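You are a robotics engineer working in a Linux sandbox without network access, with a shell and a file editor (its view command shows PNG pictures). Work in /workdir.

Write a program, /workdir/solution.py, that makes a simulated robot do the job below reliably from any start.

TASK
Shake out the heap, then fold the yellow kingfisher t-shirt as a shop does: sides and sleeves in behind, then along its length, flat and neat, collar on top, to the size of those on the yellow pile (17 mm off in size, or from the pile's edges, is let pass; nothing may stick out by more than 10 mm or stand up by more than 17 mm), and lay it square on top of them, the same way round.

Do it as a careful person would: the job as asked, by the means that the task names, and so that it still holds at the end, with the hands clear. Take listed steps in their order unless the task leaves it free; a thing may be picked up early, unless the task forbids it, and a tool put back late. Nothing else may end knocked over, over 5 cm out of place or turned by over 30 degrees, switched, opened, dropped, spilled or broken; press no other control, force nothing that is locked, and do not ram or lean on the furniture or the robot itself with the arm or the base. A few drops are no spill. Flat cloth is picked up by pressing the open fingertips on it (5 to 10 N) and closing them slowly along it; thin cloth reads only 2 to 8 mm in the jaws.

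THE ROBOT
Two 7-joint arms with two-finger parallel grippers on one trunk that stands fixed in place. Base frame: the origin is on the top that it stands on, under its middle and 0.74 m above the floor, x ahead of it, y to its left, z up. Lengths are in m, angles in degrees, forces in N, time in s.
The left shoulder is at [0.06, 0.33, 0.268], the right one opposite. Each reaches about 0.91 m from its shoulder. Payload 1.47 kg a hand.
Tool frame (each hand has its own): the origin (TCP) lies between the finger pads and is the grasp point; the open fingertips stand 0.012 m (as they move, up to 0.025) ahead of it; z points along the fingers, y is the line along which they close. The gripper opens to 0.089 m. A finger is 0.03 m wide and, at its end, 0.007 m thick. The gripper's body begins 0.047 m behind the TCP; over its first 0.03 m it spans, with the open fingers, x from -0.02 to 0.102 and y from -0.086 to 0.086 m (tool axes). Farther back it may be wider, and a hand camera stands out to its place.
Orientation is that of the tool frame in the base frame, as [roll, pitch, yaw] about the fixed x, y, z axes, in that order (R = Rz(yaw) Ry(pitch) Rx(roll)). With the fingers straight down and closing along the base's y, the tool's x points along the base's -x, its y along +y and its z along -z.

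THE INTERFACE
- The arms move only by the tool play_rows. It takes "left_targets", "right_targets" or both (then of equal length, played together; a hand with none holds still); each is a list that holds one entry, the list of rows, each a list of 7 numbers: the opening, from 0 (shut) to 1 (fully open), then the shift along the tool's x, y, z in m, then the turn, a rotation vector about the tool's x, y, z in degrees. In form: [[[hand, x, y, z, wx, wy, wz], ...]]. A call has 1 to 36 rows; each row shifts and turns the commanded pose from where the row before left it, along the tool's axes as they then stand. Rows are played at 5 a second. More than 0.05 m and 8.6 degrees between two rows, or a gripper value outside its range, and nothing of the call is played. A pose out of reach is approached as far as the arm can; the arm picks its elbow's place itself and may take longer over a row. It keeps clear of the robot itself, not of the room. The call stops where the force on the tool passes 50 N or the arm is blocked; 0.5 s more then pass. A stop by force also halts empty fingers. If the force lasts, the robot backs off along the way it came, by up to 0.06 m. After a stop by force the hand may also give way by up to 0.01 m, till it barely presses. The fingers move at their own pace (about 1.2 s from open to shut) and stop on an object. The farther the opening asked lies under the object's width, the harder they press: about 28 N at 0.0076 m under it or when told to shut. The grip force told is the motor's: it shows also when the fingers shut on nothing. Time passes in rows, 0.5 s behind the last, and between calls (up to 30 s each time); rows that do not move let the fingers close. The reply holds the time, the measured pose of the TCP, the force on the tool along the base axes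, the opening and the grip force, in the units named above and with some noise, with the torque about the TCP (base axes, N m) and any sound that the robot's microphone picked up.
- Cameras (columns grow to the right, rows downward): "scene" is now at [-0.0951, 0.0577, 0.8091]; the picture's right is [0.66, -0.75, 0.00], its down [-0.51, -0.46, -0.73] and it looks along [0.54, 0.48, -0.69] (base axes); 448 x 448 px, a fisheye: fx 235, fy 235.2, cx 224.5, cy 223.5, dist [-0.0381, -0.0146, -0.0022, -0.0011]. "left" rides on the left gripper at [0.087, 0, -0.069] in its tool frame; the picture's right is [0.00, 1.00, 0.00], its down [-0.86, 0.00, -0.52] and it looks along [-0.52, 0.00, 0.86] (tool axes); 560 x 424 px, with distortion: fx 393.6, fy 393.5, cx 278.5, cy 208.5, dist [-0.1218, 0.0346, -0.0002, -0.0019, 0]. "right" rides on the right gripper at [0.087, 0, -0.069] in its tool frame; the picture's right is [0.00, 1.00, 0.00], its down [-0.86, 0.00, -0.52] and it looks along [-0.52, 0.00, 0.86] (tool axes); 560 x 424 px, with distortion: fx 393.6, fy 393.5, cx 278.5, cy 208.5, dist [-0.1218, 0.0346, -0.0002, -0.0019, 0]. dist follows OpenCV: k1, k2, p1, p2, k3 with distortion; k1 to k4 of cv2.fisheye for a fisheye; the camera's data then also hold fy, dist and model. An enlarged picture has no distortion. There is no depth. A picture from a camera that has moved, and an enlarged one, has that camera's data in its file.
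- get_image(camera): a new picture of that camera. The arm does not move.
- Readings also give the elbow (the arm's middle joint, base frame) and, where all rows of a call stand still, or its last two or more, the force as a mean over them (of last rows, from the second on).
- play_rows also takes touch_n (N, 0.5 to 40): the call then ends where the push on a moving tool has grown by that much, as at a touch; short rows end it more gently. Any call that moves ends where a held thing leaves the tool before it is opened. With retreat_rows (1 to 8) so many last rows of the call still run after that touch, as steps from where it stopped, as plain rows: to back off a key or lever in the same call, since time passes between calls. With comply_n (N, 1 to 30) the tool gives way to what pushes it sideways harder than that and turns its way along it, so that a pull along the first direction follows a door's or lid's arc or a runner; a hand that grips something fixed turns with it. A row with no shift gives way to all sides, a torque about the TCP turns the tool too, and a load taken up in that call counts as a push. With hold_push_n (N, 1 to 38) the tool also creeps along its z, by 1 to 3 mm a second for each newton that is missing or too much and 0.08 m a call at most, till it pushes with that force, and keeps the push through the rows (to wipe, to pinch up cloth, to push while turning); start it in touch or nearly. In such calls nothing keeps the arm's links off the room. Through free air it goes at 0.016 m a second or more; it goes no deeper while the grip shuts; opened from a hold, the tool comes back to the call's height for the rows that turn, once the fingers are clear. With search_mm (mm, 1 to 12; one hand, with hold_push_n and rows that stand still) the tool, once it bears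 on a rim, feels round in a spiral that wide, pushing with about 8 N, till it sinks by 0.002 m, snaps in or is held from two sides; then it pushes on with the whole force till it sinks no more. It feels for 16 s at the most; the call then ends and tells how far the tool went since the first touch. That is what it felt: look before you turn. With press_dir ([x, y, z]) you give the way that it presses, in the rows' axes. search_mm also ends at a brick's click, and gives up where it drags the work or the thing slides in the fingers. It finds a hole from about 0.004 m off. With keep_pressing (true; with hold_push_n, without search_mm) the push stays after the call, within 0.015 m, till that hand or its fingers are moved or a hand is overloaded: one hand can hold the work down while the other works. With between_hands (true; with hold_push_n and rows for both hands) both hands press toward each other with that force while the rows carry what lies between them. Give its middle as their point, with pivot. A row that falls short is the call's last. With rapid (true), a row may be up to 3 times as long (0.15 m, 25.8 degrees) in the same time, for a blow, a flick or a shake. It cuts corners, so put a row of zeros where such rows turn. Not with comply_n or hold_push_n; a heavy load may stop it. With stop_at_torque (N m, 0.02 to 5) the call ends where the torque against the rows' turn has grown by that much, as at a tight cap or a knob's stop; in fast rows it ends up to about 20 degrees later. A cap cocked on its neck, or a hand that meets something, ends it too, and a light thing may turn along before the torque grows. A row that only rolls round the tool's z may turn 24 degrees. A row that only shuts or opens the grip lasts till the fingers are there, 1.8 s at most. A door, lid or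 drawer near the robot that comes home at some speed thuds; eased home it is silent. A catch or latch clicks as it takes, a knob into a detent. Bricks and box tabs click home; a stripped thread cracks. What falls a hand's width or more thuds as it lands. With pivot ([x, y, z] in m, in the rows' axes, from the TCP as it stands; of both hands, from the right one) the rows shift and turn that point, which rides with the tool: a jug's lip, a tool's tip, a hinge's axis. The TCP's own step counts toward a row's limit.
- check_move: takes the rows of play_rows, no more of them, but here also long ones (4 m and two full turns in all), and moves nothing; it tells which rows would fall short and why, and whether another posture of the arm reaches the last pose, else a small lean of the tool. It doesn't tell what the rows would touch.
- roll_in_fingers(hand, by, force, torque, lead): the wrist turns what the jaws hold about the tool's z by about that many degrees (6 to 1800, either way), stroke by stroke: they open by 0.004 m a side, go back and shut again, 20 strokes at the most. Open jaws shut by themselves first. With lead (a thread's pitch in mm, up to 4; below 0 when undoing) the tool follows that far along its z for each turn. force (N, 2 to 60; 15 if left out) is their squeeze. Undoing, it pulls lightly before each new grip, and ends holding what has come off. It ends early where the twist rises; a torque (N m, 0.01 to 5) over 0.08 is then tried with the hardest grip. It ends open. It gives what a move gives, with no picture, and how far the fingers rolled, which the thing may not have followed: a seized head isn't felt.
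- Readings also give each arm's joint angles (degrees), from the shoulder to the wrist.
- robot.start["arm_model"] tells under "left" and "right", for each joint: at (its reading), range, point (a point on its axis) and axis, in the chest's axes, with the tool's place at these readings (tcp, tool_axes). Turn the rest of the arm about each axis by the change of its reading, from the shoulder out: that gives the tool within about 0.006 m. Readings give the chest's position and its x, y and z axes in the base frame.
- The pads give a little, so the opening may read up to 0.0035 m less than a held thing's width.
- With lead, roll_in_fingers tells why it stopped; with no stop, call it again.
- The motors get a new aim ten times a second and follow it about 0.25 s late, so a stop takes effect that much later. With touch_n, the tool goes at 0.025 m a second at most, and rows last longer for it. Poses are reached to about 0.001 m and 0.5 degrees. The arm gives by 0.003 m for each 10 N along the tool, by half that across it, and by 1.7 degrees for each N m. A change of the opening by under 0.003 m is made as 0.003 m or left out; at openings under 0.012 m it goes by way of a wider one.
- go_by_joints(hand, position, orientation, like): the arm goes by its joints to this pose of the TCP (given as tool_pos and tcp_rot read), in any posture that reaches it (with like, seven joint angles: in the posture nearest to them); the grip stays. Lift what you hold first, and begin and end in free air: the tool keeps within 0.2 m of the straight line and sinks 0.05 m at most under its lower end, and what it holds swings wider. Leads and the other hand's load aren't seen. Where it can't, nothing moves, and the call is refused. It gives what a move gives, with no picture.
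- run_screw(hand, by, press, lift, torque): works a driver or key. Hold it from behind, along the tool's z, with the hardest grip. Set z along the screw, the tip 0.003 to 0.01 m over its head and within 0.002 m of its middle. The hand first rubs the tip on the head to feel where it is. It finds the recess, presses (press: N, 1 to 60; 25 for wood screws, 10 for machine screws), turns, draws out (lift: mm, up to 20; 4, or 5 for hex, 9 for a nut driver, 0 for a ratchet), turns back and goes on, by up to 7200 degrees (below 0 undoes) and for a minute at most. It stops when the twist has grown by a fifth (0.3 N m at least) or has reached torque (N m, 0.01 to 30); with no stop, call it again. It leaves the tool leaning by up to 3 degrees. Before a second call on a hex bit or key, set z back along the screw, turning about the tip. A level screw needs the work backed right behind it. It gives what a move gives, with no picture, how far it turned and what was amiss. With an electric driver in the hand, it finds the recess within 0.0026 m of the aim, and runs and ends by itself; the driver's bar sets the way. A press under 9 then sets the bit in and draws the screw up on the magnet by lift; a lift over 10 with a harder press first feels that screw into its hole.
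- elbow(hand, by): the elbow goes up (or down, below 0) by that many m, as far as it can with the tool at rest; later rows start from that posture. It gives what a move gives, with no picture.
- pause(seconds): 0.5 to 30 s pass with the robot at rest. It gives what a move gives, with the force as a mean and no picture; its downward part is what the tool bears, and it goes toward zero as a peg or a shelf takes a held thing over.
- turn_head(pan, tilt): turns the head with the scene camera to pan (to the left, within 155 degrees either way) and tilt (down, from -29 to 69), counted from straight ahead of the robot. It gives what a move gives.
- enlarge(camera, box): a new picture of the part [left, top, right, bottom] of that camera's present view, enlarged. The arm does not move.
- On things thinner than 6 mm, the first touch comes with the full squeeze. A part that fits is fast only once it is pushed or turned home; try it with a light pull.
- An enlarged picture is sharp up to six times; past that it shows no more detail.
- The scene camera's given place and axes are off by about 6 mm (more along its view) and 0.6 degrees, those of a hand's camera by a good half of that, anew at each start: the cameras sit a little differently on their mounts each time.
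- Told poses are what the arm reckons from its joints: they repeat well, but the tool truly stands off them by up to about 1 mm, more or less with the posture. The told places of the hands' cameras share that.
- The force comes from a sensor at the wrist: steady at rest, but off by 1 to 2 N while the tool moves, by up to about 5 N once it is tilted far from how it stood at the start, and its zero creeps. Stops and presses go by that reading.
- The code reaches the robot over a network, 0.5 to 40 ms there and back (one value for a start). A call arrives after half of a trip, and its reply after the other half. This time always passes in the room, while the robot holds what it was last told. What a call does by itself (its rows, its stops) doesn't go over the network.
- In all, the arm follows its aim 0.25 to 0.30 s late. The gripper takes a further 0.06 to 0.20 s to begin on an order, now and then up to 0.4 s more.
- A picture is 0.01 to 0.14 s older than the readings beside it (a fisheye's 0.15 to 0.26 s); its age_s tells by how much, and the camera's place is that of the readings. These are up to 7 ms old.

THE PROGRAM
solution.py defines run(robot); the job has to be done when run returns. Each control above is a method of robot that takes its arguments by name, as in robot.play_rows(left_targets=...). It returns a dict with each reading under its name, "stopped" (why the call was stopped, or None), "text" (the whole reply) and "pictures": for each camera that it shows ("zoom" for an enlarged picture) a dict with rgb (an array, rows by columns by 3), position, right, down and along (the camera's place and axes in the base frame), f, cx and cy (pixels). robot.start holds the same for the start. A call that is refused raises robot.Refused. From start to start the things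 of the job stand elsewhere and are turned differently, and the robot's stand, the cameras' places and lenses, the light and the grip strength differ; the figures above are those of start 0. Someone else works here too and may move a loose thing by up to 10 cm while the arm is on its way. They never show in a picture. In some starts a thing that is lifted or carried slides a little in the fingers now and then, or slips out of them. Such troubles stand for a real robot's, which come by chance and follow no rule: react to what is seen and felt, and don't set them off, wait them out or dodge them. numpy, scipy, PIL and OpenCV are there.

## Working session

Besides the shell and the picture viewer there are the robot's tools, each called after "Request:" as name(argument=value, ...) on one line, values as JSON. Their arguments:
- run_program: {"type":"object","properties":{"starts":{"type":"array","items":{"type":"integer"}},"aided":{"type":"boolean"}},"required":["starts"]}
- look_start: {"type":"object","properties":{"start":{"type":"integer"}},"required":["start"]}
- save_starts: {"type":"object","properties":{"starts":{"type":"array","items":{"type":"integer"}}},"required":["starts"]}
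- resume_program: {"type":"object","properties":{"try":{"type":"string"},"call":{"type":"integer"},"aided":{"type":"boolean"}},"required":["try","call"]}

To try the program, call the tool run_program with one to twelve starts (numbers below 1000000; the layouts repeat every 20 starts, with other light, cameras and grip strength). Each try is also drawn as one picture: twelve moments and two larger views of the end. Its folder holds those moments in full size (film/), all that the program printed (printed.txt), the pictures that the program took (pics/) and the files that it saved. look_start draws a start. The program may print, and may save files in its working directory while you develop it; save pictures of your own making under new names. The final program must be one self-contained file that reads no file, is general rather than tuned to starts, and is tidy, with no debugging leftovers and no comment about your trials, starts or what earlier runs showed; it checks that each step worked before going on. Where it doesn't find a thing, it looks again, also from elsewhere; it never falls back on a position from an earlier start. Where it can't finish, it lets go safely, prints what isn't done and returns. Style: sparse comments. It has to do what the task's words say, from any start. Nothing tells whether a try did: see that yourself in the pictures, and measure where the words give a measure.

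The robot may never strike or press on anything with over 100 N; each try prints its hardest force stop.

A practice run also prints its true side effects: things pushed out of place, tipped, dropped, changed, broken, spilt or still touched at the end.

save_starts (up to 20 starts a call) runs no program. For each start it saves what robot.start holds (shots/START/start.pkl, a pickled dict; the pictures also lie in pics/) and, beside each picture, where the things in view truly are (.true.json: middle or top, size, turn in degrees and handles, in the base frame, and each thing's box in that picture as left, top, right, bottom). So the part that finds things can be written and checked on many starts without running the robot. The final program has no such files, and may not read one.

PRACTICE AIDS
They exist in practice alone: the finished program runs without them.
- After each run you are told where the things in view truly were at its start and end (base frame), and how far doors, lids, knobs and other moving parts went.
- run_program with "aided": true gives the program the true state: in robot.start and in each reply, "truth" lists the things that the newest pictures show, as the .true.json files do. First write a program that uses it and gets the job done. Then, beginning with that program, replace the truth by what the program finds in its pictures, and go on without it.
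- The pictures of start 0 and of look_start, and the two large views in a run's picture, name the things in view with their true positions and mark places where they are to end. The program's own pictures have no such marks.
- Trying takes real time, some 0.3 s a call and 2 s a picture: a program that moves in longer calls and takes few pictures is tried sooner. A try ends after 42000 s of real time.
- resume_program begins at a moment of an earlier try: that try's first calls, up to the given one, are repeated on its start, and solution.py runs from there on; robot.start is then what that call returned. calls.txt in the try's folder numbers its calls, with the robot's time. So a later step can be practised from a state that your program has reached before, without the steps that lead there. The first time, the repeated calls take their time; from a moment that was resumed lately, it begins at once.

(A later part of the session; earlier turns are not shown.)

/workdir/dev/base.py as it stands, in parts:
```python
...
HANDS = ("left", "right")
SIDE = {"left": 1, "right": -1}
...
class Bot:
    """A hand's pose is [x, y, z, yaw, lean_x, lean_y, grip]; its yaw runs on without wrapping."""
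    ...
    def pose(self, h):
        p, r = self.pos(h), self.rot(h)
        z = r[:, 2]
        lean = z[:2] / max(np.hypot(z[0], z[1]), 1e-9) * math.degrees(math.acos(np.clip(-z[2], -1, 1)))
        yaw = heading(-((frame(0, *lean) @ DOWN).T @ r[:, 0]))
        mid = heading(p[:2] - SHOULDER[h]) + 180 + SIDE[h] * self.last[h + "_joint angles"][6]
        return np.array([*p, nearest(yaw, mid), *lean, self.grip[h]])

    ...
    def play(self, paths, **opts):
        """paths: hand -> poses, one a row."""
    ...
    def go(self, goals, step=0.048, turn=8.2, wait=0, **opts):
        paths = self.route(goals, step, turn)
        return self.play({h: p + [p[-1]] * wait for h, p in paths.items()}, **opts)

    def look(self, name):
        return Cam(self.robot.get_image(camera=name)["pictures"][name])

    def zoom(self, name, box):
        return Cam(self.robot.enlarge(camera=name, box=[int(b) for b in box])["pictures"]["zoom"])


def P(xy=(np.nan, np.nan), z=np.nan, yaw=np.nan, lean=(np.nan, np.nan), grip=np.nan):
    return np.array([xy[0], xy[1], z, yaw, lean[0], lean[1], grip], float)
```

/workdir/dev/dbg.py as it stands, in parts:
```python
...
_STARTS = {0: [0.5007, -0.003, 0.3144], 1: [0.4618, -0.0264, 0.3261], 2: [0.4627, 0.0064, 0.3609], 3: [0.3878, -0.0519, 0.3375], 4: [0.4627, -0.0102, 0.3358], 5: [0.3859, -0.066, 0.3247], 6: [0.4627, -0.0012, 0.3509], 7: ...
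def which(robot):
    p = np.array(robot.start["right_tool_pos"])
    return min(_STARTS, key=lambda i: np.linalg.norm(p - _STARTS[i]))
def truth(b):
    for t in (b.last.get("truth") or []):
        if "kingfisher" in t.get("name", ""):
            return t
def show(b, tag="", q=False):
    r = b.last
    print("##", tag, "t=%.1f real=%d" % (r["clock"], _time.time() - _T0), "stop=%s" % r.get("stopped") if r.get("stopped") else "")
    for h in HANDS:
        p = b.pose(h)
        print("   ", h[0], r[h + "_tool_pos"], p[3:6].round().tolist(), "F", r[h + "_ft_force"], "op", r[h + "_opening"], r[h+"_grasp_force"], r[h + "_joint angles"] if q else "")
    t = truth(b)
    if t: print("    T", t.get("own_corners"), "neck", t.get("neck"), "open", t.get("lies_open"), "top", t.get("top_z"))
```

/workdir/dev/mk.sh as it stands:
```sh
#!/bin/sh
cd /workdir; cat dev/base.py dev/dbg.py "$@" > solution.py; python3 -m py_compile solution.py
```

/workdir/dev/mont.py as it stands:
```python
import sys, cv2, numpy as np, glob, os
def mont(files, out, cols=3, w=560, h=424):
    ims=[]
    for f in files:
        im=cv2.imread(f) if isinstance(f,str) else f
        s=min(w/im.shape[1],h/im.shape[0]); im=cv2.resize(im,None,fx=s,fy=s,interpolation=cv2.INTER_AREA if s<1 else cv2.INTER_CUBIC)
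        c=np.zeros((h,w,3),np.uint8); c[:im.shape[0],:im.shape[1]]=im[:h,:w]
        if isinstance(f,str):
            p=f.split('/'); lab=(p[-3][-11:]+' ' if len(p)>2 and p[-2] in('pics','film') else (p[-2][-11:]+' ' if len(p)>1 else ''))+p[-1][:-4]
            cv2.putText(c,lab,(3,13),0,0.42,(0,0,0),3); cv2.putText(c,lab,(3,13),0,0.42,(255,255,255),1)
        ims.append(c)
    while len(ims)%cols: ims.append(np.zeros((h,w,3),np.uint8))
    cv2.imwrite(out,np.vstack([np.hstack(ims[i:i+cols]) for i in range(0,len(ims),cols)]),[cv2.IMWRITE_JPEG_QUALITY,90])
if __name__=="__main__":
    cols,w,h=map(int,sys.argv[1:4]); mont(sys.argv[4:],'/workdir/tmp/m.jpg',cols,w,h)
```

Request:
run_program(starts=[0,1,2,4], aided=true)

```text
start 0: the program ran to its end; ended at 42 s after 27 calls; force stops 0; side effects: none; picture: runs/004_start0/film.png
truly, at the start (base frame, m): yellow kingfisher t-shirt middle [0.281, 0.093, 0.032], its own corners (two of the hem, then the upper outer ends) [[0.285, 0.014, 0.001], [0.276, 0.086, 0.001], [0.379, 0.142, 0.001], [0.204, 0.038, 0.001]], the middle of its top edge [0.303, 0.177, 0.005], 21% lying open; folded yellow t-shirt middle [0.368, 0.393, 0.043], turned 86.0 degrees; folded yellow t-shirt middle [0.358, 0.394, 0.022], turned 84.0 degrees; shirt ware board middle [0.363, 0.389, 0.006], turned 85.0 degrees
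truly, at the end (base frame, m): yellow kingfisher t-shirt middle [0.462, -0.033, 0.007], its own corners (two of the hem, then the upper outer ends) [[0.292, -0.175, 0.002], [0.297, 0.13, 0.002], [0.523, 0.194, 0.009], [0.511, -0.258, 0.006]], the middle of its top edge [0.421, -0.031, 0.006], 64% lying open; folded yellow t-shirt middle [0.368, 0.393, 0.043], turned 86.0 degrees; folded yellow t-shirt middle [0.358, 0.394, 0.022], turned 84.0 degrees; shirt ware board middle [0.363, 0.389, 0.006], turned 85.0 degrees
0, 0.0, 0.0] F [-0.7, 1.0, 6.9] op 0.0065 5.5 
    r [0.1947, 0.0297, 0.0295] [135.0, -0.0, 0.0] F [0.8, 1.1, 6.9] op 0.0024 28.2 
    T [[0.285, 0.014, 0.001], [0.277, 0.086, 0.001], [0.378, 0.144, 0.008], [0.197, 0.032, 0.0]] neck [0.303, 0.177, 0.005] open 0.2 top 0.107
## lifted t=29.6 real=188 
    l [0.4195, 0.2009, 0.4964] [270.0, 0.0, 0.0] F [0.1, -0.5, -0.4] op 0.0054 3.4 [-24.2, -12.3, 35.3, 81.8, 7.4, 108.2, 102.8]
    r [0.4189, -0.1977, 0.4974] [90.0, -0.0, 0.0] F [-0.2, 0.1, -0.1] op 0.0024 28.5 [-28.2, -12.5, 38.6, 81.1, 8.4, 108.8, 102.5]
    T [[0.42, -0.134, 0.161], [0.419, 0.16, 0.197], [0.42, 0.197, 0.477], [0.419, -0.19, 0.455]] neck [0.391, 0.038, 0.36] open 0.17 top 0.486
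## stretch t=30.3 real=195 
    l [0.4196, 0.2242, 0.4975] [270.0, 0.0, -0.0] F [0.1, -0.5, 0.2] op 0.0054 3.1 
    r [0.4195, -0.2255, 0.4975] [90.0, -0.0, 0.0] F [0.2, 0.8, -0.1] op 0.0024 28.0 
    T [[0.438, -0.134, 0.181], [0.419, 0.16, 0.201], [0.42, 0.221, 0.478], [0.419, -0.214, 0.457]] neck [0.381, 0.014, 0.368] open 0.16 top 0.487
## stretch t=31.0 real=201 
    l [0.4209, 0.2397, 0.4969] [270.0, 0.0, -0.0] F [0.1, -1.7, -0.6] op 0.0054 3.2 
    r [0.4204, -0.2393, 0.497] [90.0, -0.0, 0.0] F [0.0, 1.7, -0.3] op 0.0024 27.5 
    T [[0.433, -0.127, 0.191], [0.423, 0.164, 0.208], [0.421, 0.236, 0.477], [0.421, -0.224, 0.459]] neck [0.383, 0.01, 0.381] open 0.17 top 0.486
## shaken t=32.9 real=215 
    l [0.4198, 0.2353, 0.4996] [270.0, -0.0, 0.0] F [0.1, -0.9, -0.3] op 0.0054 3.3 
    r [0.4197, -0.2352, 0.5002] [90.0, -0.0, 0.0] F [0.1, 0.9, 0.3] op 0.0024 28.0 
    T [[0.425, -0.134, 0.181], [0.423, 0.165, 0.2], [0.42, 0.231, 0.48], [0.42, -0.221, 0.46]] neck [0.388, 0.007, 0.369] open 0.15 top 0.488
## laid t=36.7 real=242 
    l [0.5192, 0.1936, 0.0402] [270.0, -0.0, 0.0] F [-0.2, -0.9, 0.3] op 0.0054 2.3 [-29.6, 28.5, 46.7, 124.4, -32.4, 40.3, 129.3]
    r [0.5205, -0.2754, 0.04] [90.0, -0.0, 0.0] F [0.4, 0.7, 0.2] op 0.0024 28.1 [-34.3, 23.0, 40.6, 128.7, -25.2, 36.3, 114.7]
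    T [[0.296, -0.173, 0.002], [0.298, 0.128, 0.002], [0.519, 0.19, 0.02], [0.509, -0.263, 0.003]] neck [0.422, -0.035, 0.007] open 0.59 top 0.034
## off t=41.7 real=258 
    l [0.4215, 0.4499, 0.3003] [270.0, -0.0, 0.0] F [-0.1, -0.2, 0.2] op 0.0357 0.0 
    r [0.4203, -0.4498, 0.2995] [90.0, 0.0, 0.0] F [-0.2, 0.0, 0.0] op 0.0354 0.1 
    T [[0.292, -0.175, 0.002], [0.297, 0.13, 0.002], [0.523, 0.194, 0.009], [0.511, -0.258, 0.006]] neck [0.421, -0.031, 0.006] open 0.64 top 0.028

start 1: the program ran to its end; ended at 41 s after 27 calls; force stops 0; side effects: none; picture: runs/004_start1/film.png
truly, at the start (base frame, m): yellow kingfisher t-shirt middle [0.299, 0.087, 0.032], its own corners (two of the hem, then the upper outer ends) [[0.295, 0.166, 0.001], [0.304, 0.094, 0.001], [0.201, 0.038, 0.001], [0.376, 0.142, 0.001]], the middle of its top edge [0.277, 0.003, 0.005], 20% lying open; folded yellow t-shirt middle [0.341, 0.427, 0.043], turned 96.0 degrees; folded yellow t-shirt middle [0.329, 0.418, 0.022], turned 94.0 degrees; shirt ware board middle [0.337, 0.422, 0.006], turned 95.0 degrees
truly, at the end (base frame, m): yellow kingfisher t-shirt middle [0.26, -0.123, 0.008], its own corners (two of the hem, then the upper outer ends) [[0.415, 0.064, 0.008], [0.462, -0.253, 0.01], [0.18, -0.309, 0.001], [0.189, 0.091, 0.002]], the middle of its top edge [0.272, -0.115, 0.008], 65% lying open; folded yellow t-shirt middle [0.341, 0.427, 0.043], turned 96.0 degrees; folded yellow t-shirt middle [0.329, 0.418, 0.022], turned 94.0 degrees; shirt ware board middle [0.337, 0.422, 0.006], turned 95.0 degrees
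.3, 1.9, 7.2] op 0.0024 27.8 
    r [0.2044, 0.0333, 0.028] [135.0, -0.0, 0.0] F [0.2, 0.4, 6.1] op 0.0056 4.5 
    T [[0.296, 0.166, 0.001], [0.302, 0.093, 0.001], [0.2, 0.032, 0.001], [0.383, 0.136, 0.001]] neck [0.277, 0.002, 0.005] open 0.2 top 0.109
## lifted t=28.6 real=194 
    l [0.4182, 0.2016, 0.4971] [270.0, -0.0, 0.0] F [0.0, -0.2, -0.5] op 0.0024 27.8 [-20.1, -11.8, 32.2, 81.7, 6.5, 108.4, 103.6]
    r [0.4221, -0.1967, 0.4991] [90.0, -0.0, 0.0] F [0.2, 0.4, -0.2] op 0.0032 27.4 [-26.4, -11.2, 38.0, 80.0, 7.4, 108.9, 103.4]
    T [[0.397, 0.102, 0.16], [0.464, -0.142, 0.193], [0.421, -0.193, 0.47], [0.424, 0.198, 0.456]] neck [0.449, -0.025, 0.339] open 0.18 top 0.492
## stretch t=29.5 real=201 
    l [0.4194, 0.2245, 0.4968] [270.0, -0.0, 0.0] F [-0.2, -1.7, -0.5] op 0.0024 28.4 
    r [0.4187, -0.225, 0.4994] [90.0, -0.0, 0.0] F [0.0, 1.3, -0.4] op 0.0032 27.9 
    T [[0.412, 0.102, 0.187], [0.408, -0.185, 0.2], [0.417, -0.221, 0.47], [0.418, 0.214, 0.459]] neck [0.433, -0.023, 0.367] open 0.14 top 0.492
## stretch t=30.2 real=208 
    l [0.4197, 0.239, 0.4972] [270.0, -0.0, -0.0] F [0.2, -4.2, -0.3] op 0.0024 28.5 
    r [0.4209, -0.2383, 0.4994] [90.0, -0.0, 0.0] F [-0.1, 4.0, -0.5] op 0.0032 28.3 
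    T [[0.407, 0.105, 0.205], [0.419, -0.179, 0.212], [0.419, -0.234, 0.471], [0.418, 0.225, 0.464]] neck [0.425, -0.02, 0.385] open 0.14 top 0.492
## edge t=34.0 real=242 
    l [0.5012, 0.1867, 0.0895] [270.0, 0.0, -0.0] F [-0.1, -3.1, -0.5] op 0.0024 28.2 
    r [0.5008, -0.2854, 0.0901] [90.0, 0.0, -0.0] F [0.2, 3.2, -0.2] op 0.0032 27.8 
    T [[0.58, 0.055, -0.186], [0.584, -0.226, -0.18], [0.499, -0.282, 0.061], [0.503, 0.173, 0.055]] neck [0.561, -0.07, -0.006] open 0.23 top 0.082
## dragged t=36.0 real=261 
    l [0.2001, 0.1827, 0.0618] [270.0, 0.0, 20.0] F [0.1, -3.4, 0.0] op 0.0024 27.8 [13.2, -30.0, 50.3, 167.3, 14.9, 51.2, 134.7]
    r [0.2, -0.284, 0.0608] [90.0, -20.0, 0.0] F [-0.3, 4.5, 0.3] op 0.0032 27.9 [-17.2, -37.6, 36.6, 173.8, 28.3, 62.3, 80.7]
    T [[0.456, 0.07, 0.009], [0.439, -0.242, 0.011], [0.189, -0.28, 0.034], [0.205, 0.179, 0.028]] neck [0.27, -0.069, 0.006] open 0.64 top 0.053
## off t=41.1 real=286 
    l [0.4205, 0.4511, 0.299] [270.0, -0.0, -0.0] F [0.2, 0.2, -0.2] op 0.0356 0.1 
    r [0.4192, -0.4504, 0.3011] [90.0, -0.0, -0.0] F [-0.2, 0.1, -0.2] op 0.0352 0.0 
    T [[0.415, 0.064, 0.008], [0.462, -0.253, 0.01], [0.18, -0.309, 0.001], [0.189, 0.091, 0.002]] neck [0.272, -0.115, 0.008] open 0.65 top 0.04

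start 2: the program ran to its end; ended at 39 s after 25 calls; force stops 0; side effects: none; picture: runs/004_start2/film.png
truly, at the start (base frame, m): yellow kingfisher t-shirt middle [0.281, 0.093, 0.032], its own corners (two of the hem, then the upper outer ends) [[0.285, 0.014, 0.001], [0.276, 0.086, 0.001], [0.379, 0.142, 0.001], [0.204, 0.038, 0.001]], the middle of its top edge [0.303, 0.177, 0.005], 21% lying open; folded yellow t-shirt middle [0.366, 0.402, 0.043], turned 95.0 degrees; folded yellow t-shirt middle [0.354, 0.394, 0.022], turned 93.0 degrees; shirt ware board middle [0.361, 0.397, 0.006], turned 94.0 degrees
truly, at the end (base frame, m): yellow kingfisher t-shirt middle [0.27, -0.049, 0.007], its own corners (two of the hem, then the upper outer ends) [[0.464, -0.201, 0.009], [0.451, 0.117, 0.012], [0.194, 0.179, 0.017], [0.185, -0.269, 0.007]], the middle of its top edge [0.283, -0.051, 0.002], 69% lying open; folded yellow t-shirt middle [0.366, 0.402, 0.043], turned 95.0 degrees; folded yellow t-shirt middle [0.354, 0.394, 0.022], turned 93.0 degrees; shirt ware board middle [0.361, 0.397, 0.006], turned 94.0 degrees
.0, -0.0] F [-1.5, 0.3, 8.5] op 0.0082 3.4 
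    r [0.1948, 0.03, 0.0284] [135.0, 0.0, 0.0] F [0.9, 1.2, 8.3] op 0.002 27.8 
    T [[0.285, 0.014, 0.001], [0.277, 0.086, 0.001], [0.376, 0.145, 0.008], [0.198, 0.033, 0.0]] neck [0.303, 0.177, 0.005] open 0.2 top 0.107
## lifted t=25.2 real=159 
    l [0.4183, 0.2014, 0.4956] [270.0, 0.0, -0.0] F [0.0, -0.3, -0.7] op 0.0041 26.7 [-25.7, -12.9, 36.0, 82.2, 8.1, 108.1, 102.3]
    r [0.4215, -0.2003, 0.4943] [90.0, 0.0, 0.0] F [-0.3, 0.0, -0.4] op 0.002 27.4 [-27.9, -12.9, 37.9, 82.2, 8.3, 107.7, 101.9]
    T [[0.422, -0.131, 0.16], [0.427, 0.161, 0.194], [0.419, 0.199, 0.476], [0.422, -0.191, 0.453]] neck [0.389, 0.033, 0.356] open 0.18 top 0.486
## stretch t=26.0 real=166 
    l [0.4196, 0.2248, 0.4966] [270.0, 0.0, -0.0] F [0.0, -0.9, -0.4] op 0.0041 26.3 
    r [0.4198, -0.2248, 0.4951] [90.0, 0.0, 0.0] F [0.2, 0.5, -0.4] op 0.002 28.0 
    T [[0.434, -0.132, 0.181], [0.419, 0.16, 0.198], [0.42, 0.222, 0.477], [0.421, -0.213, 0.455]] neck [0.39, 0.012, 0.361] open 0.15 top 0.487
## stretch t=26.8 real=173 
    l [0.421, 0.2395, 0.4962] [270.0, 0.0, -0.0] F [0.0, -2.2, -0.4] op 0.0041 26.7 
    r [0.4206, -0.2396, 0.4949] [90.0, 0.0, 0.0] F [0.1, 2.1, -0.6] op 0.002 28.3 
    T [[0.435, -0.133, 0.2], [0.431, 0.157, 0.211], [0.421, 0.237, 0.477], [0.422, -0.225, 0.456]] neck [0.404, 0.007, 0.373] open 0.14 top 0.486
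## edge t=31.7 real=218 
    l [0.5, 0.1865, 0.0897] [270.0, -0.0, 0.0] F [0.2, -1.3, -0.5] op 0.0041 25.8 
    r [0.4998, -0.2877, 0.0895] [90.0, -0.0, -0.0] F [-0.1, 1.1, -0.4] op 0.002 27.7 
    T [[0.578, -0.18, -0.19], [0.571, 0.104, -0.179], [0.501, 0.183, 0.07], [0.504, -0.273, 0.051]] neck [0.56, -0.047, -0.016] open 0.27 top 0.08
## dragged t=33.7 real=239 
    l [0.1993, 0.1847, 0.0601] [270.0, -0.0, 20.0] F [0.2, -1.8, -0.2] op 0.0041 26.5 [9.9, -31.4, 54.3, 167.2, 17.8, 51.7, 132.8]
    r [0.1995, -0.2844, 0.0606] [90.0, -20.0, -0.0] F [0.3, 1.6, -0.7] op 0.002 28.0 [-18.0, -37.8, 37.8, 173.7, 28.8, 62.6, 80.7]
    T [[0.463, -0.2, 0.011], [0.457, 0.115, 0.012], [0.2, 0.189, 0.04], [0.192, -0.269, 0.025]] neck [0.281, -0.047, 0.002] open 0.66 top 0.052
## off t=38.9 real=251 
    l [0.4198, 0.4485, 0.3] [270.0, 0.0, -0.0] F [0.1, 0.0, -0.3] op 0.036 0.0 
    r [0.4189, -0.4491, 0.2999] [90.0, -0.0, -0.0] F [-0.1, -0.2, -0.2] op 0.0354 0.1 
    T [[0.464, -0.201, 0.009], [0.451, 0.117, 0.012], [0.194, 0.179, 0.017], [0.185, -0.269, 0.007]] neck [0.283, -0.051, 0.002] open 0.69 top 0.028

start 4: the program ran to its end; ended at 38 s after 24 calls; force stops 0; side effects: none; picture: runs/004_start4/film.png
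truly, at the start (base frame, m): yellow kingfisher t-shirt middle [0.299, 0.087, 0.032], its own corners (two of the hem, then the upper outer ends) [[0.295, 0.166, 0.001], [0.304, 0.094, 0.001], [0.201, 0.038, 0.001], [0.376, 0.142, 0.001]], the middle of its top edge [0.277, 0.003, 0.005], 20% lying open; folded yellow t-shirt middle [0.34, 0.399, 0.043], turned 84.0 degrees; folded yellow t-shirt middle [0.33, 0.401, 0.022], turned 82.0 degrees; shirt ware board middle [0.334, 0.395, 0.006], turned 83.0 degrees
truly, at the end (base frame, m): yellow kingfisher t-shirt middle [0.444, -0.07, 0.009], its own corners (two of the hem, then the upper outer ends) [[0.271, 0.059, 0.002], [0.279, -0.215, 0.002], [0.514, -0.26, 0.018], [0.509, 0.167, 0.011]], the middle of its top edge [0.445, -0.064, 0.002], 65% lying open; folded yellow t-shirt middle [0.34, 0.399, 0.043], turned 84.0 degrees; folded yellow t-shirt middle [0.33, 0.401, 0.022], turned 82.0 degrees; shirt ware board middle [0.334, 0.395, 0.006], turned 83.0 degrees
F [-1.7, 0.9, 10.3] op 0.0317 1.4 
    r [0.2036, 0.0342, 0.0269] [135.0, 0.0, 0.0] F [0.9, -0.6, 5.9] op 0.0312 0.5 
    T [[0.295, 0.166, 0.001], [0.304, 0.094, 0.001], [0.202, 0.038, 0.001], [0.376, 0.141, 0.001]] neck [0.277, 0.003, 0.005] open 0.2 top 0.111
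## shut t=22.6 real=265 
    l [0.3882, 0.1491, 0.0286] [225.0, 0.0, -0.0] F [-2.0, 1.8, 11.4] op 0.0055 2.6 
    r [0.2034, 0.0349, 0.0275] [135.0, 0.0, 0.0] F [-0.3, 0.2, 7.2] op 0.004 20.4 
    T [[0.296, 0.166, 0.001], [0.301, 0.093, 0.001], [0.199, 0.037, 0.001], [0.382, 0.136, 0.001]] neck [0.277, 0.002, 0.005] open 0.2 top 0.109
## lifted t=26.0 real=302 
    l [0.4194, 0.1991, 0.4964] [270.0, -0.0, -0.0] F [0.4, -0.6, -0.3] op 0.0024 19.8 [-23.2, -12.2, 34.5, 81.8, 7.6, 108.1, 102.7]
    r [0.4204, -0.2005, 0.4978] [90.0, 0.0, 0.0] F [-0.2, 0.1, -0.5] op 0.0035 19.8 [-26.3, -12.4, 36.8, 81.4, 8.0, 108.4, 102.5]
    T [[0.421, 0.095, 0.159], [0.444, -0.184, 0.192], [0.419, -0.195, 0.47], [0.422, 0.193, 0.457]] neck [0.443, -0.029, 0.342] open 0.17 top 0.494
## stretch t=26.9 real=310 
    l [0.4194, 0.2243, 0.4966] [270.0, -0.0, -0.0] F [0.4, -1.6, 0.0] op 0.0024 20.2 
    r [0.42, -0.2236, 0.4973] [90.0, 0.0, 0.0] F [-0.3, 1.6, -0.5] op 0.0035 19.6 
    T [[0.406, 0.099, 0.185], [0.419, -0.186, 0.203], [0.419, -0.218, 0.47], [0.418, 0.214, 0.46]] neck [0.435, -0.024, 0.367] open 0.15 top 0.493
## shaken t=28.9 real=326 
    l [0.42, 0.2199, 0.5002] [270.0, 0.0, 0.0] F [0.2, -1.4, -0.3] op 0.0024 19.7 
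    r [0.4199, -0.2207, 0.5004] [90.0, 0.0, -0.0] F [-0.2, 0.9, -0.6] op 0.0035 20.0 
    T [[0.419, 0.102, 0.186], [0.414, -0.187, 0.2], [0.419, -0.215, 0.473], [0.419, 0.211, 0.463]] neck [0.432, -0.024, 0.365] open 0.14 top 0.496
## laid t=32.9 real=360 
    l [0.52, 0.1779, 0.0395] [270.0, -0.0, 0.0] F [0.2, -0.7, 0.2] op 0.0024 20.1 [-27.5, 29.4, 46.5, 123.4, -33.2, 40.5, 131.4]
    r [0.5186, -0.2574, 0.0387] [90.0, 0.0, -0.0] F [-0.1, 0.2, 0.2] op 0.0035 20.3 [-33.7, 23.8, 42.3, 128.7, -27.5, 36.4, 118.6]
    T [[0.271, 0.059, 0.002], [0.279, -0.215, 0.002], [0.517, -0.252, 0.012], [0.508, 0.17, 0.01]] neck [0.445, -0.063, 0.002] open 0.63 top 0.034
## off t=38.0 real=379 
    l [0.4196, 0.4488, 0.2996] [270.0, 0.0, -0.0] F [-0.1, -0.2, 0.0] op 0.0352 0.1 
    r [0.4197, -0.4499, 0.3003] [90.0, 0.0, -0.0] F [-0.2, -0.2, -0.1] op 0.0356 0.0 
    T [[0.271, 0.059, 0.002], [0.279, -0.215, 0.002], [0.514, -0.26, 0.018], [0.509, 0.167, 0.011]] neck [0.445, -0.064, 0.002] open 0.65 top 0.029
```

```bash
cd /workdir; ls runs/004_start0/pics | grep png | tr '\n' ' '; f=""; for k in 0 1 2 4; do z=$(ls runs/004_start$k/pics/*zoom.png); f="$f $(echo "$z" | tail -3 | tr '\n' ' ')"; done; python3 dev/mont.py 3 448 448 $f; head -24 runs/004_start0/printed.txt | cut -c1-150
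```

```text
000_left.png 000_right.png 000_scene.png 005_zoom.png 009_left.png 010_right.png 017_left.png 018_right.png 020_zoom.png 024_zoom.png 025_left.png 027_zoom.png 030_zoom.png 034_zoom.png ## home t=8.6 real=5 
    l [0.42, 0.4201, 0.3007] [180.0, 0.0, -0.0] F [-0.2, 0.1, 0.0] op 0.0887 0.1 [-15.8, -21.1, 1.4, 126.0, 0.7, 75.0, -14.8]
    r [0.4193, -0.4203, 0.2997] [180.0, 0.0, -0.0] F [-0.2, -0.1, 0.3] op 0.0887 0.1 [-14.7, -21.1, 0.5, 126.1, 0.2, 75.0, -14.2]
    T [[0.285, 0.014, 0.001], [0.276, 0.086, 0.001], [0.379, 0.142, 0.001], [0.204, 0.038, 0.001]] neck [0.303, 0.177, 0.005] open 0.21 top 0.111
## above t=12.1 real=7 
    l [0.3765, 0.1481, 0.1986] [225.0, 0.0, 0.0] F [-0.2, 0.0, 0.3] op 0.0309 0.0 [-9.1, -22.8, 36.3, 140.0, 15.3, 59.6, 61.9]
    r [0.193, 0.0278, 0.1405] [135.0, -0.0, -0.0] F [-0.2, -0.2, -0.1] op 0.0316 0.1 [-6.6, -33.1, 72.7, 140.4, 38.5, 57.3, 84.6]
    T [[0.285, 0.014, 0.001], [0.276, 0.086, 0.001], [0.379, 0.142, 0.001], [0.204, 0.038, 0.001]] neck [0.303, 0.177, 0.005] open 0.21 top 0.111
## low t=13.4 real=11 
    l [0.377, 0.1476, 0.0404] [225.0, -0.0, 0.0] F [-0.1, 0.0, 0.4] op 0.0309 0.0 
    r [0.1934, 0.0281, 0.0404] [135.0, -0.0, -0.0] F [0.1, -0.1, 0.4] op 0.0313 0.1 
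    T [[0.285, 0.014, 0.001], [0.276, 0.086, 0.001], [0.378, 0.142, 0.001], [0.204, 0.038, 0.001]] neck [0.303, 0.177, 0.005] open 0.2 top 0.109
## touch left t=14.9 real=24 stop=stopped in row 1 (left hand): the force on the tool changed by as much as was asked; the commanded pose now lies on 
    l [0.3781, 0.1471, 0.0284] [225.0, 0.0, 0.0] F [-0.3, -0.1, 3.0] op 0.0309 0.1 
    r [0.1935, 0.0281, 0.0406] [135.0, -0.0, -0.0] F [0.2, -0.2, 0.2] op 0.0313 0.0 
    T [[0.285, 0.014, 0.001], [0.277, 0.086, 0.001], [0.379, 0.142, 0.001], [0.204, 0.038, 0.001]] neck [0.303, 0.177, 0.005] open 0.21 top 0.109
## touch right t=16.2 real=35 stop=stopped in row 1 (right hand): the force on the tool changed by as much as was asked; the commanded pose now lies o
    l [0.3781, 0.1471, 0.0287] [225.0, -0.0, 0.0] F [-0.3, 0.1, 1.7] op 0.0309 0.6 
    r [0.1938, 0.0284, 0.0297] [135.0, 0.0, 0.0] F [-0.2, -0.5, 3.7] op 0.0316 0.0 
    T [[0.285, 0.014, 0.001], [0.277, 0.086, 0.001], [0.379, 0.142, 0.001], [0.204, 0.038, 0.001]] neck [0.303, 0.177, 0.005] open 0.21 top 0.108
## still t=17.1 real=45 
    l [0.3781, 0.1471, 0.0287] [225.0, 0.0, 0.0] F [-0.4, 0.1, 1.6] op 0.0309 0.1 
    r [0.1938, 0.0284, 0.0298] [135.0, 0.0, 0.0] F [-0.3, -0.6, 3.5] op 0.0316 0.0 
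    T [[0.285, 0.014, 0.001], [0.277, 0.086, 0.001], [0.379, 0.142, 0.001], [0.204, 0.038, 0.001]] neck [0.303, 0.177, 0.005] open 0.21 top 0.108
```

View /workdir/tmp/m.jpg

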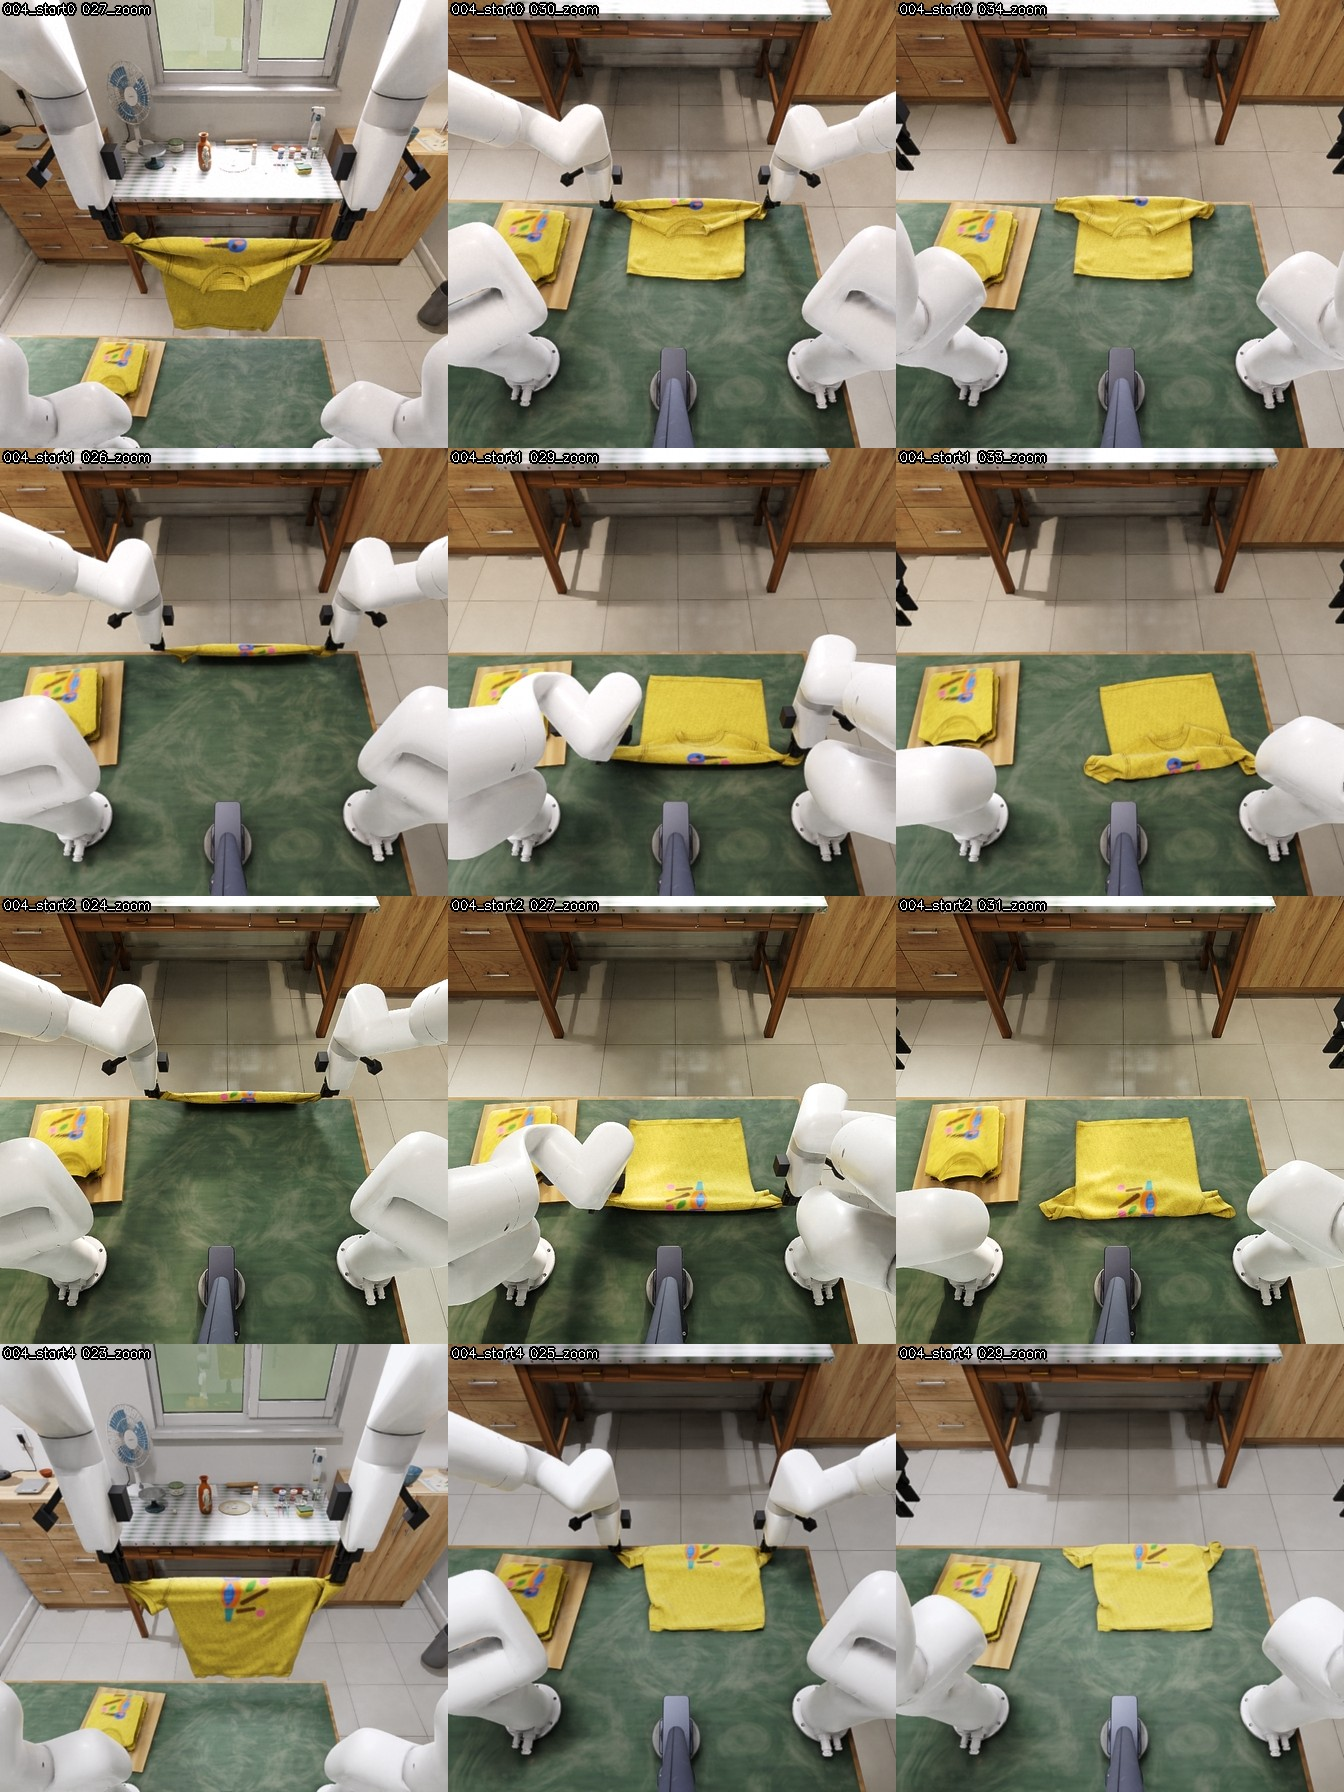

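```bash
cd /workdir
python3 - <<'EOF'
s=open('/workdir/dev/dbg.py').read()
s=s.replace('def which(','''_print = print
def log(*a):
    with open("log.txt", "a") as f:
        _print(*a, file=f)
def which(''').replace('    print("','    log("').replace('if t: print','if t: log')
open('/workdir/dev/dbg.py','w').write(s)
EOF
cat > dev/e3.py <<'EOF'

def shut(b, hands, n=5, **kw):
    g = {h: b.pose(h) for h in hands}
    return b.play({h: [np.r_[g[h][:6], x] for x in np.r_[np.linspace(g[h][6], 0, n + 1)[1:], 0]] for h in hands}, **kw)

def run(robot):
    b = Bot(robot); show(b, "start", True)
    b.go({"right": P([0.36, -0.05], 0.48, 180, (31, 0), 1)}); b.look("right"); show(b, "look", True)
    t = truth(b); c = np.array(t["own_corners"])[:2, :2]; c = c[np.argsort(c[:, 1])]
    R, L = c[0] + [-0.003, -0.008], c[1] + [-0.003, 0.008]
    b.go({"right": [P(R, 0.2, 180, (0, 0), 0.35), P(z=0.045)], "left": [P(L, 0.2, 180, (0, 0), 0.35), P(z=0.045)]}); show(b, "above", True)
    b.look("left"); b.look("right")
    b.go({h: P(z=0.0255) for h in HANDS}, step=0.008); show(b, "pressed")
    shut(b, HANDS); show(b, "shut")
    b.look("left"); b.look("right")
    w = (L[1] - R[1]) / 2
    b.go({h: [P(z=0.1), P([0.45, -0.03 + SIDE[h] * w], 0.52, lean=(10, 0))] for h in HANDS}); show(b, "lifted")
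    b.zoom("scene", [104, 24, 344, 264]); b.look("left")
    b.go({h: [P([0.62, -0.03 + SIDE[h] * w], 0.42, lean=(25, 0)), P([0.62, -0.03 + SIDE[h] * w], 0.2, lean=(10, 0)), P([0.5, -0.03 + SIDE[h] * w], 0.07, lean=(0, 0))] for h in HANDS}); show(b, "edge")
    b.go({"left": P([0.12, -0.03 + w], 0.04, lean=(0, 20)), "right": P([0.12, -0.03 - w], 0.04, lean=(0, -30))}); show(b, "dragged", True)
    b.go({h: P(grip=0.4) for h in HANDS}, wait=2)
    b.look("left"); b.look("right")
    b.go({h: [P(z=0.15), P([0.42, 0.45 * SIDE[h]], 0.3, lean=(0, 0))] for h in HANDS}); show(b, "off")
    b.zoom("scene", [124, 134, 334, 344])
    b.go({"right": P([0.28, -0.03], 0.55, 180, (31, 0), 1)}); b.look("right"); show(b, "look", True)
EOF
dev/mk.sh dev/e3.py
```

```text
(no output)
```

Request:
resume_program(try="runs/004_start0", call=27, aided=true)

```text
start 0: the program ran to its end; ended at 79 s after 21 calls; force stops 0; side effects: none; picture: runs/005_start0/film.png
truly, at the start (base frame, m): yellow kingfisher t-shirt middle [0.281, 0.093, 0.032], its own corners (two of the hem, then the upper outer ends) [[0.285, 0.014, 0.001], [0.276, 0.086, 0.001], [0.379, 0.142, 0.001], [0.204, 0.038, 0.001]], the middle of its top edge [0.303, 0.177, 0.005], 21% lying open; folded yellow t-shirt middle [0.368, 0.393, 0.043], turned 86.0 degrees; folded yellow t-shirt middle [0.358, 0.394, 0.022], turned 84.0 degrees; shirt ware board middle [0.363, 0.389, 0.006], turned 85.0 degrees
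truly, at the end (base frame, m): yellow kingfisher t-shirt middle [0.413, -0.202, 0.006], its own corners (two of the hem, then the upper outer ends) [[0.137, -0.216, 0.005], [0.441, -0.245, 0.006], [0.561, -0.157, -0.074], [0.481, -0.237, 0.003]], the middle of its top edge [0.559, -0.154, 0.017], 31% lying open; folded yellow t-shirt middle [0.368, 0.393, 0.043], turned 86.0 degrees; folded yellow t-shirt middle [0.358, 0.394, 0.022], turned 84.0 degrees; shirt ware board middle [0.363, 0.389, 0.006], turned 85.0 degrees
```

```bash
cd /workdir; cut -c1-170 runs/005_start0/log.txt; python3 dev/mont.py 4 460 350 $(ls runs/005_start0/pics/*.png | grep -v 000_ | tail -12)
```

```text
## start t=41.7 real=258 
    l [0.4215, 0.4497, 0.3001] [270.0, -0.0, 0.0] F [-0.1, -0.2, 0.2] op 0.0357 0.1 [-55.3, -22.8, 31.0, 124.0, 11.8, 76.0, 61.3]
    r [0.4204, -0.4499, 0.2993] [90.0, 0.0, 0.0] F [-0.2, 0.0, 0.0] op 0.0354 0.1 [-51.8, -22.3, 28.0, 124.4, 10.7, 75.7, 61.7]
    T [[0.292, -0.175, 0.002], [0.297, 0.13, 0.002], [0.523, 0.194, 0.009], [0.511, -0.258, 0.006]] neck [0.421, -0.031, 0.006] open 0.64 top 0.028
## look t=45.6 real=261 
    l [0.4215, 0.4496, 0.3] [270.0, -0.0, 0.0] F [-0.1, -0.3, 0.2] op 0.0357 0.0 [-55.3, -22.8, 31.0, 124.0, 11.8, 76.0, 61.3]
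    r [0.3603, -0.0498, 0.4791] [180.0, 31.0, -0.0] F [-0.3, -1.3, -0.4] op 0.0887 0.0 [-18.8, -45.2, 43.1, 109.1, 17.9, 76.6, 23.2]
    T [[0.292, -0.175, 0.002], [0.297, 0.13, 0.002], [0.523, 0.194, 0.009], [0.511, -0.258, 0.006]] neck [0.421, -0.031, 0.006] open 0.64 top 0.028
## above t=49.5 real=265 
    l [0.2923, 0.1379, 0.0462] [180.0, -0.0, 0.0] F [-0.1, 0.1, 0.2] op 0.0323 0.1 [-19.3, -18.8, 65.9, 161.2, 34.2, 31.5, 15.0]
    r [0.2903, -0.1838, 0.0456] [180.0, -0.0, -0.0] F [0.2, 0.2, 0.3] op 0.0309 0.1 [-12.5, -21.7, 53.5, 166.8, 34.9, 31.4, 8.0]
    T [[0.292, -0.175, 0.002], [0.297, 0.13, 0.002], [0.523, 0.194, 0.009], [0.511, -0.258, 0.006]] neck [0.421, -0.031, 0.006] open 0.64 top 0.028
## pressed t=50.7 real=272 
    l [0.2938, 0.1372, 0.0266] [180.0, -0.0, -0.0] F [-1.7, -0.3, 6.6] op 0.0326 0.9 
    r [0.291, -0.1834, 0.0267] [180.0, 0.0, 0.0] F [-1.1, -0.3, 6.1] op 0.0309 0.1 
    T [[0.292, -0.179, 0.001], [0.299, 0.132, 0.001], [0.523, 0.194, 0.009], [0.511, -0.258, 0.006]] neck [0.421, -0.031, 0.006] open 0.64 top 0.028
## shut t=58.6 real=336 
    l [0.2944, 0.1365, 0.0265] [180.0, 0.0, -1.0] F [-1.3, -1.4, 6.6] op 0.0 14.5 
    r [0.2914, -0.1823, 0.0269] [181.0, 0.0, 0.0] F [0.1, 2.0, 5.5] op 0.002 27.5 
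    T [[0.296, -0.187, 0.001], [0.301, 0.146, 0.001], [0.523, 0.194, 0.009], [0.511, -0.258, 0.006]] neck [0.421, -0.03, 0.006] open 0.65 top 0.028
## lifted t=62.4 real=365 
    l [0.4498, 0.1283, 0.5182] [180.0, 10.0, 0.0] F [0.0, 0.0, 0.1] op 0.0 14.6 
    r [0.4488, -0.19, 0.5175] [180.0, 10.0, -0.0] F [0.0, -0.3, -0.5] op 0.002 28.2 
    T [[0.464, -0.2, 0.488], [0.439, -0.204, 0.199], [0.516, -0.147, 0.015], [0.401, -0.186, 0.202]] neck [0.55, -0.173, 0.084] open 0.1 top 0.511
## edge t=66.5 real=393 
    l [0.5012, 0.1318, 0.0696] [180.0, 0.0, 0.0] F [-0.5, -0.2, 0.2] op 0.0 15.1 
    r [0.5006, -0.1916, 0.0709] [180.0, -0.0, -0.0] F [0.0, -0.1, -0.1] op 0.002 27.5 
    T [[0.512, -0.2, 0.039], [0.537, -0.224, -0.241], [0.598, -0.157, -0.43], [0.505, -0.205, -0.249]] neck [0.641, -0.173, -0.355] open 0.11 top 0.061
## dragged t=69.5 real=417 
    l [0.121, 0.1315, 0.0402] [180.0, -0.0, 20.0] F [-0.1, 0.0, 0.4] op 0.0 14.6 [14.8, -28.2, 69.9, 163.2, 28.4, 52.2, 54.9]
    r [0.1195, -0.1898, 0.0401] [180.0, -0.0, -30.0] F [0.6, -0.3, 0.5] op 0.002 27.5 [18.9, -25.8, 64.9, 166.4, 18.9, 57.9, 60.2]
    T [[0.135, -0.214, 0.016], [0.44, -0.245, 0.006], [0.565, -0.157, -0.074], [0.481, -0.237, 0.003]] neck [0.559, -0.154, 0.017] open 0.31 top 0.034
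## off t=75.9 real=433 
    l [0.4179, 0.4493, 0.3013] [180.0, 0.0, 0.0] F [-0.3, 0.0, 0.1] op 0.036 0.0 
    r [0.4211, -0.4509, 0.2991] [180.0, 0.0, 0.0] F [-0.1, -0.2, 0.3] op 0.036 0.0 
    T [[0.137, -0.216, 0.005], [0.441, -0.245, 0.006], [0.561, -0.157, -0.074], [0.481, -0.237, 0.003]] neck [0.559, -0.154, 0.017] open 0.31 top 0.033
## look t=78.6 real=435 
    l [0.4179, 0.4493, 0.3014] [180.0, 0.0, -0.0] F [-0.4, 0.0, 0.0] op 0.036 0.0 [2.0, -20.9, -17.3, 124.7, -6.2, 75.4, -12.7]
    r [0.2806, -0.0297, 0.5508] [180.0, 30.0, -0.0] F [0.1, -0.9, -1.0] op 0.0884 0.0 [7.7, -32.3, 37.0, 93.0, -2.0, 91.1, 43.9]
    T [[0.137, -0.216, 0.005], [0.441, -0.245, 0.006], [0.561, -0.157, -0.074], [0.481, -0.237, 0.003]] neck [0.559, -0.154, 0.017] open 0.31 top 0.033
```

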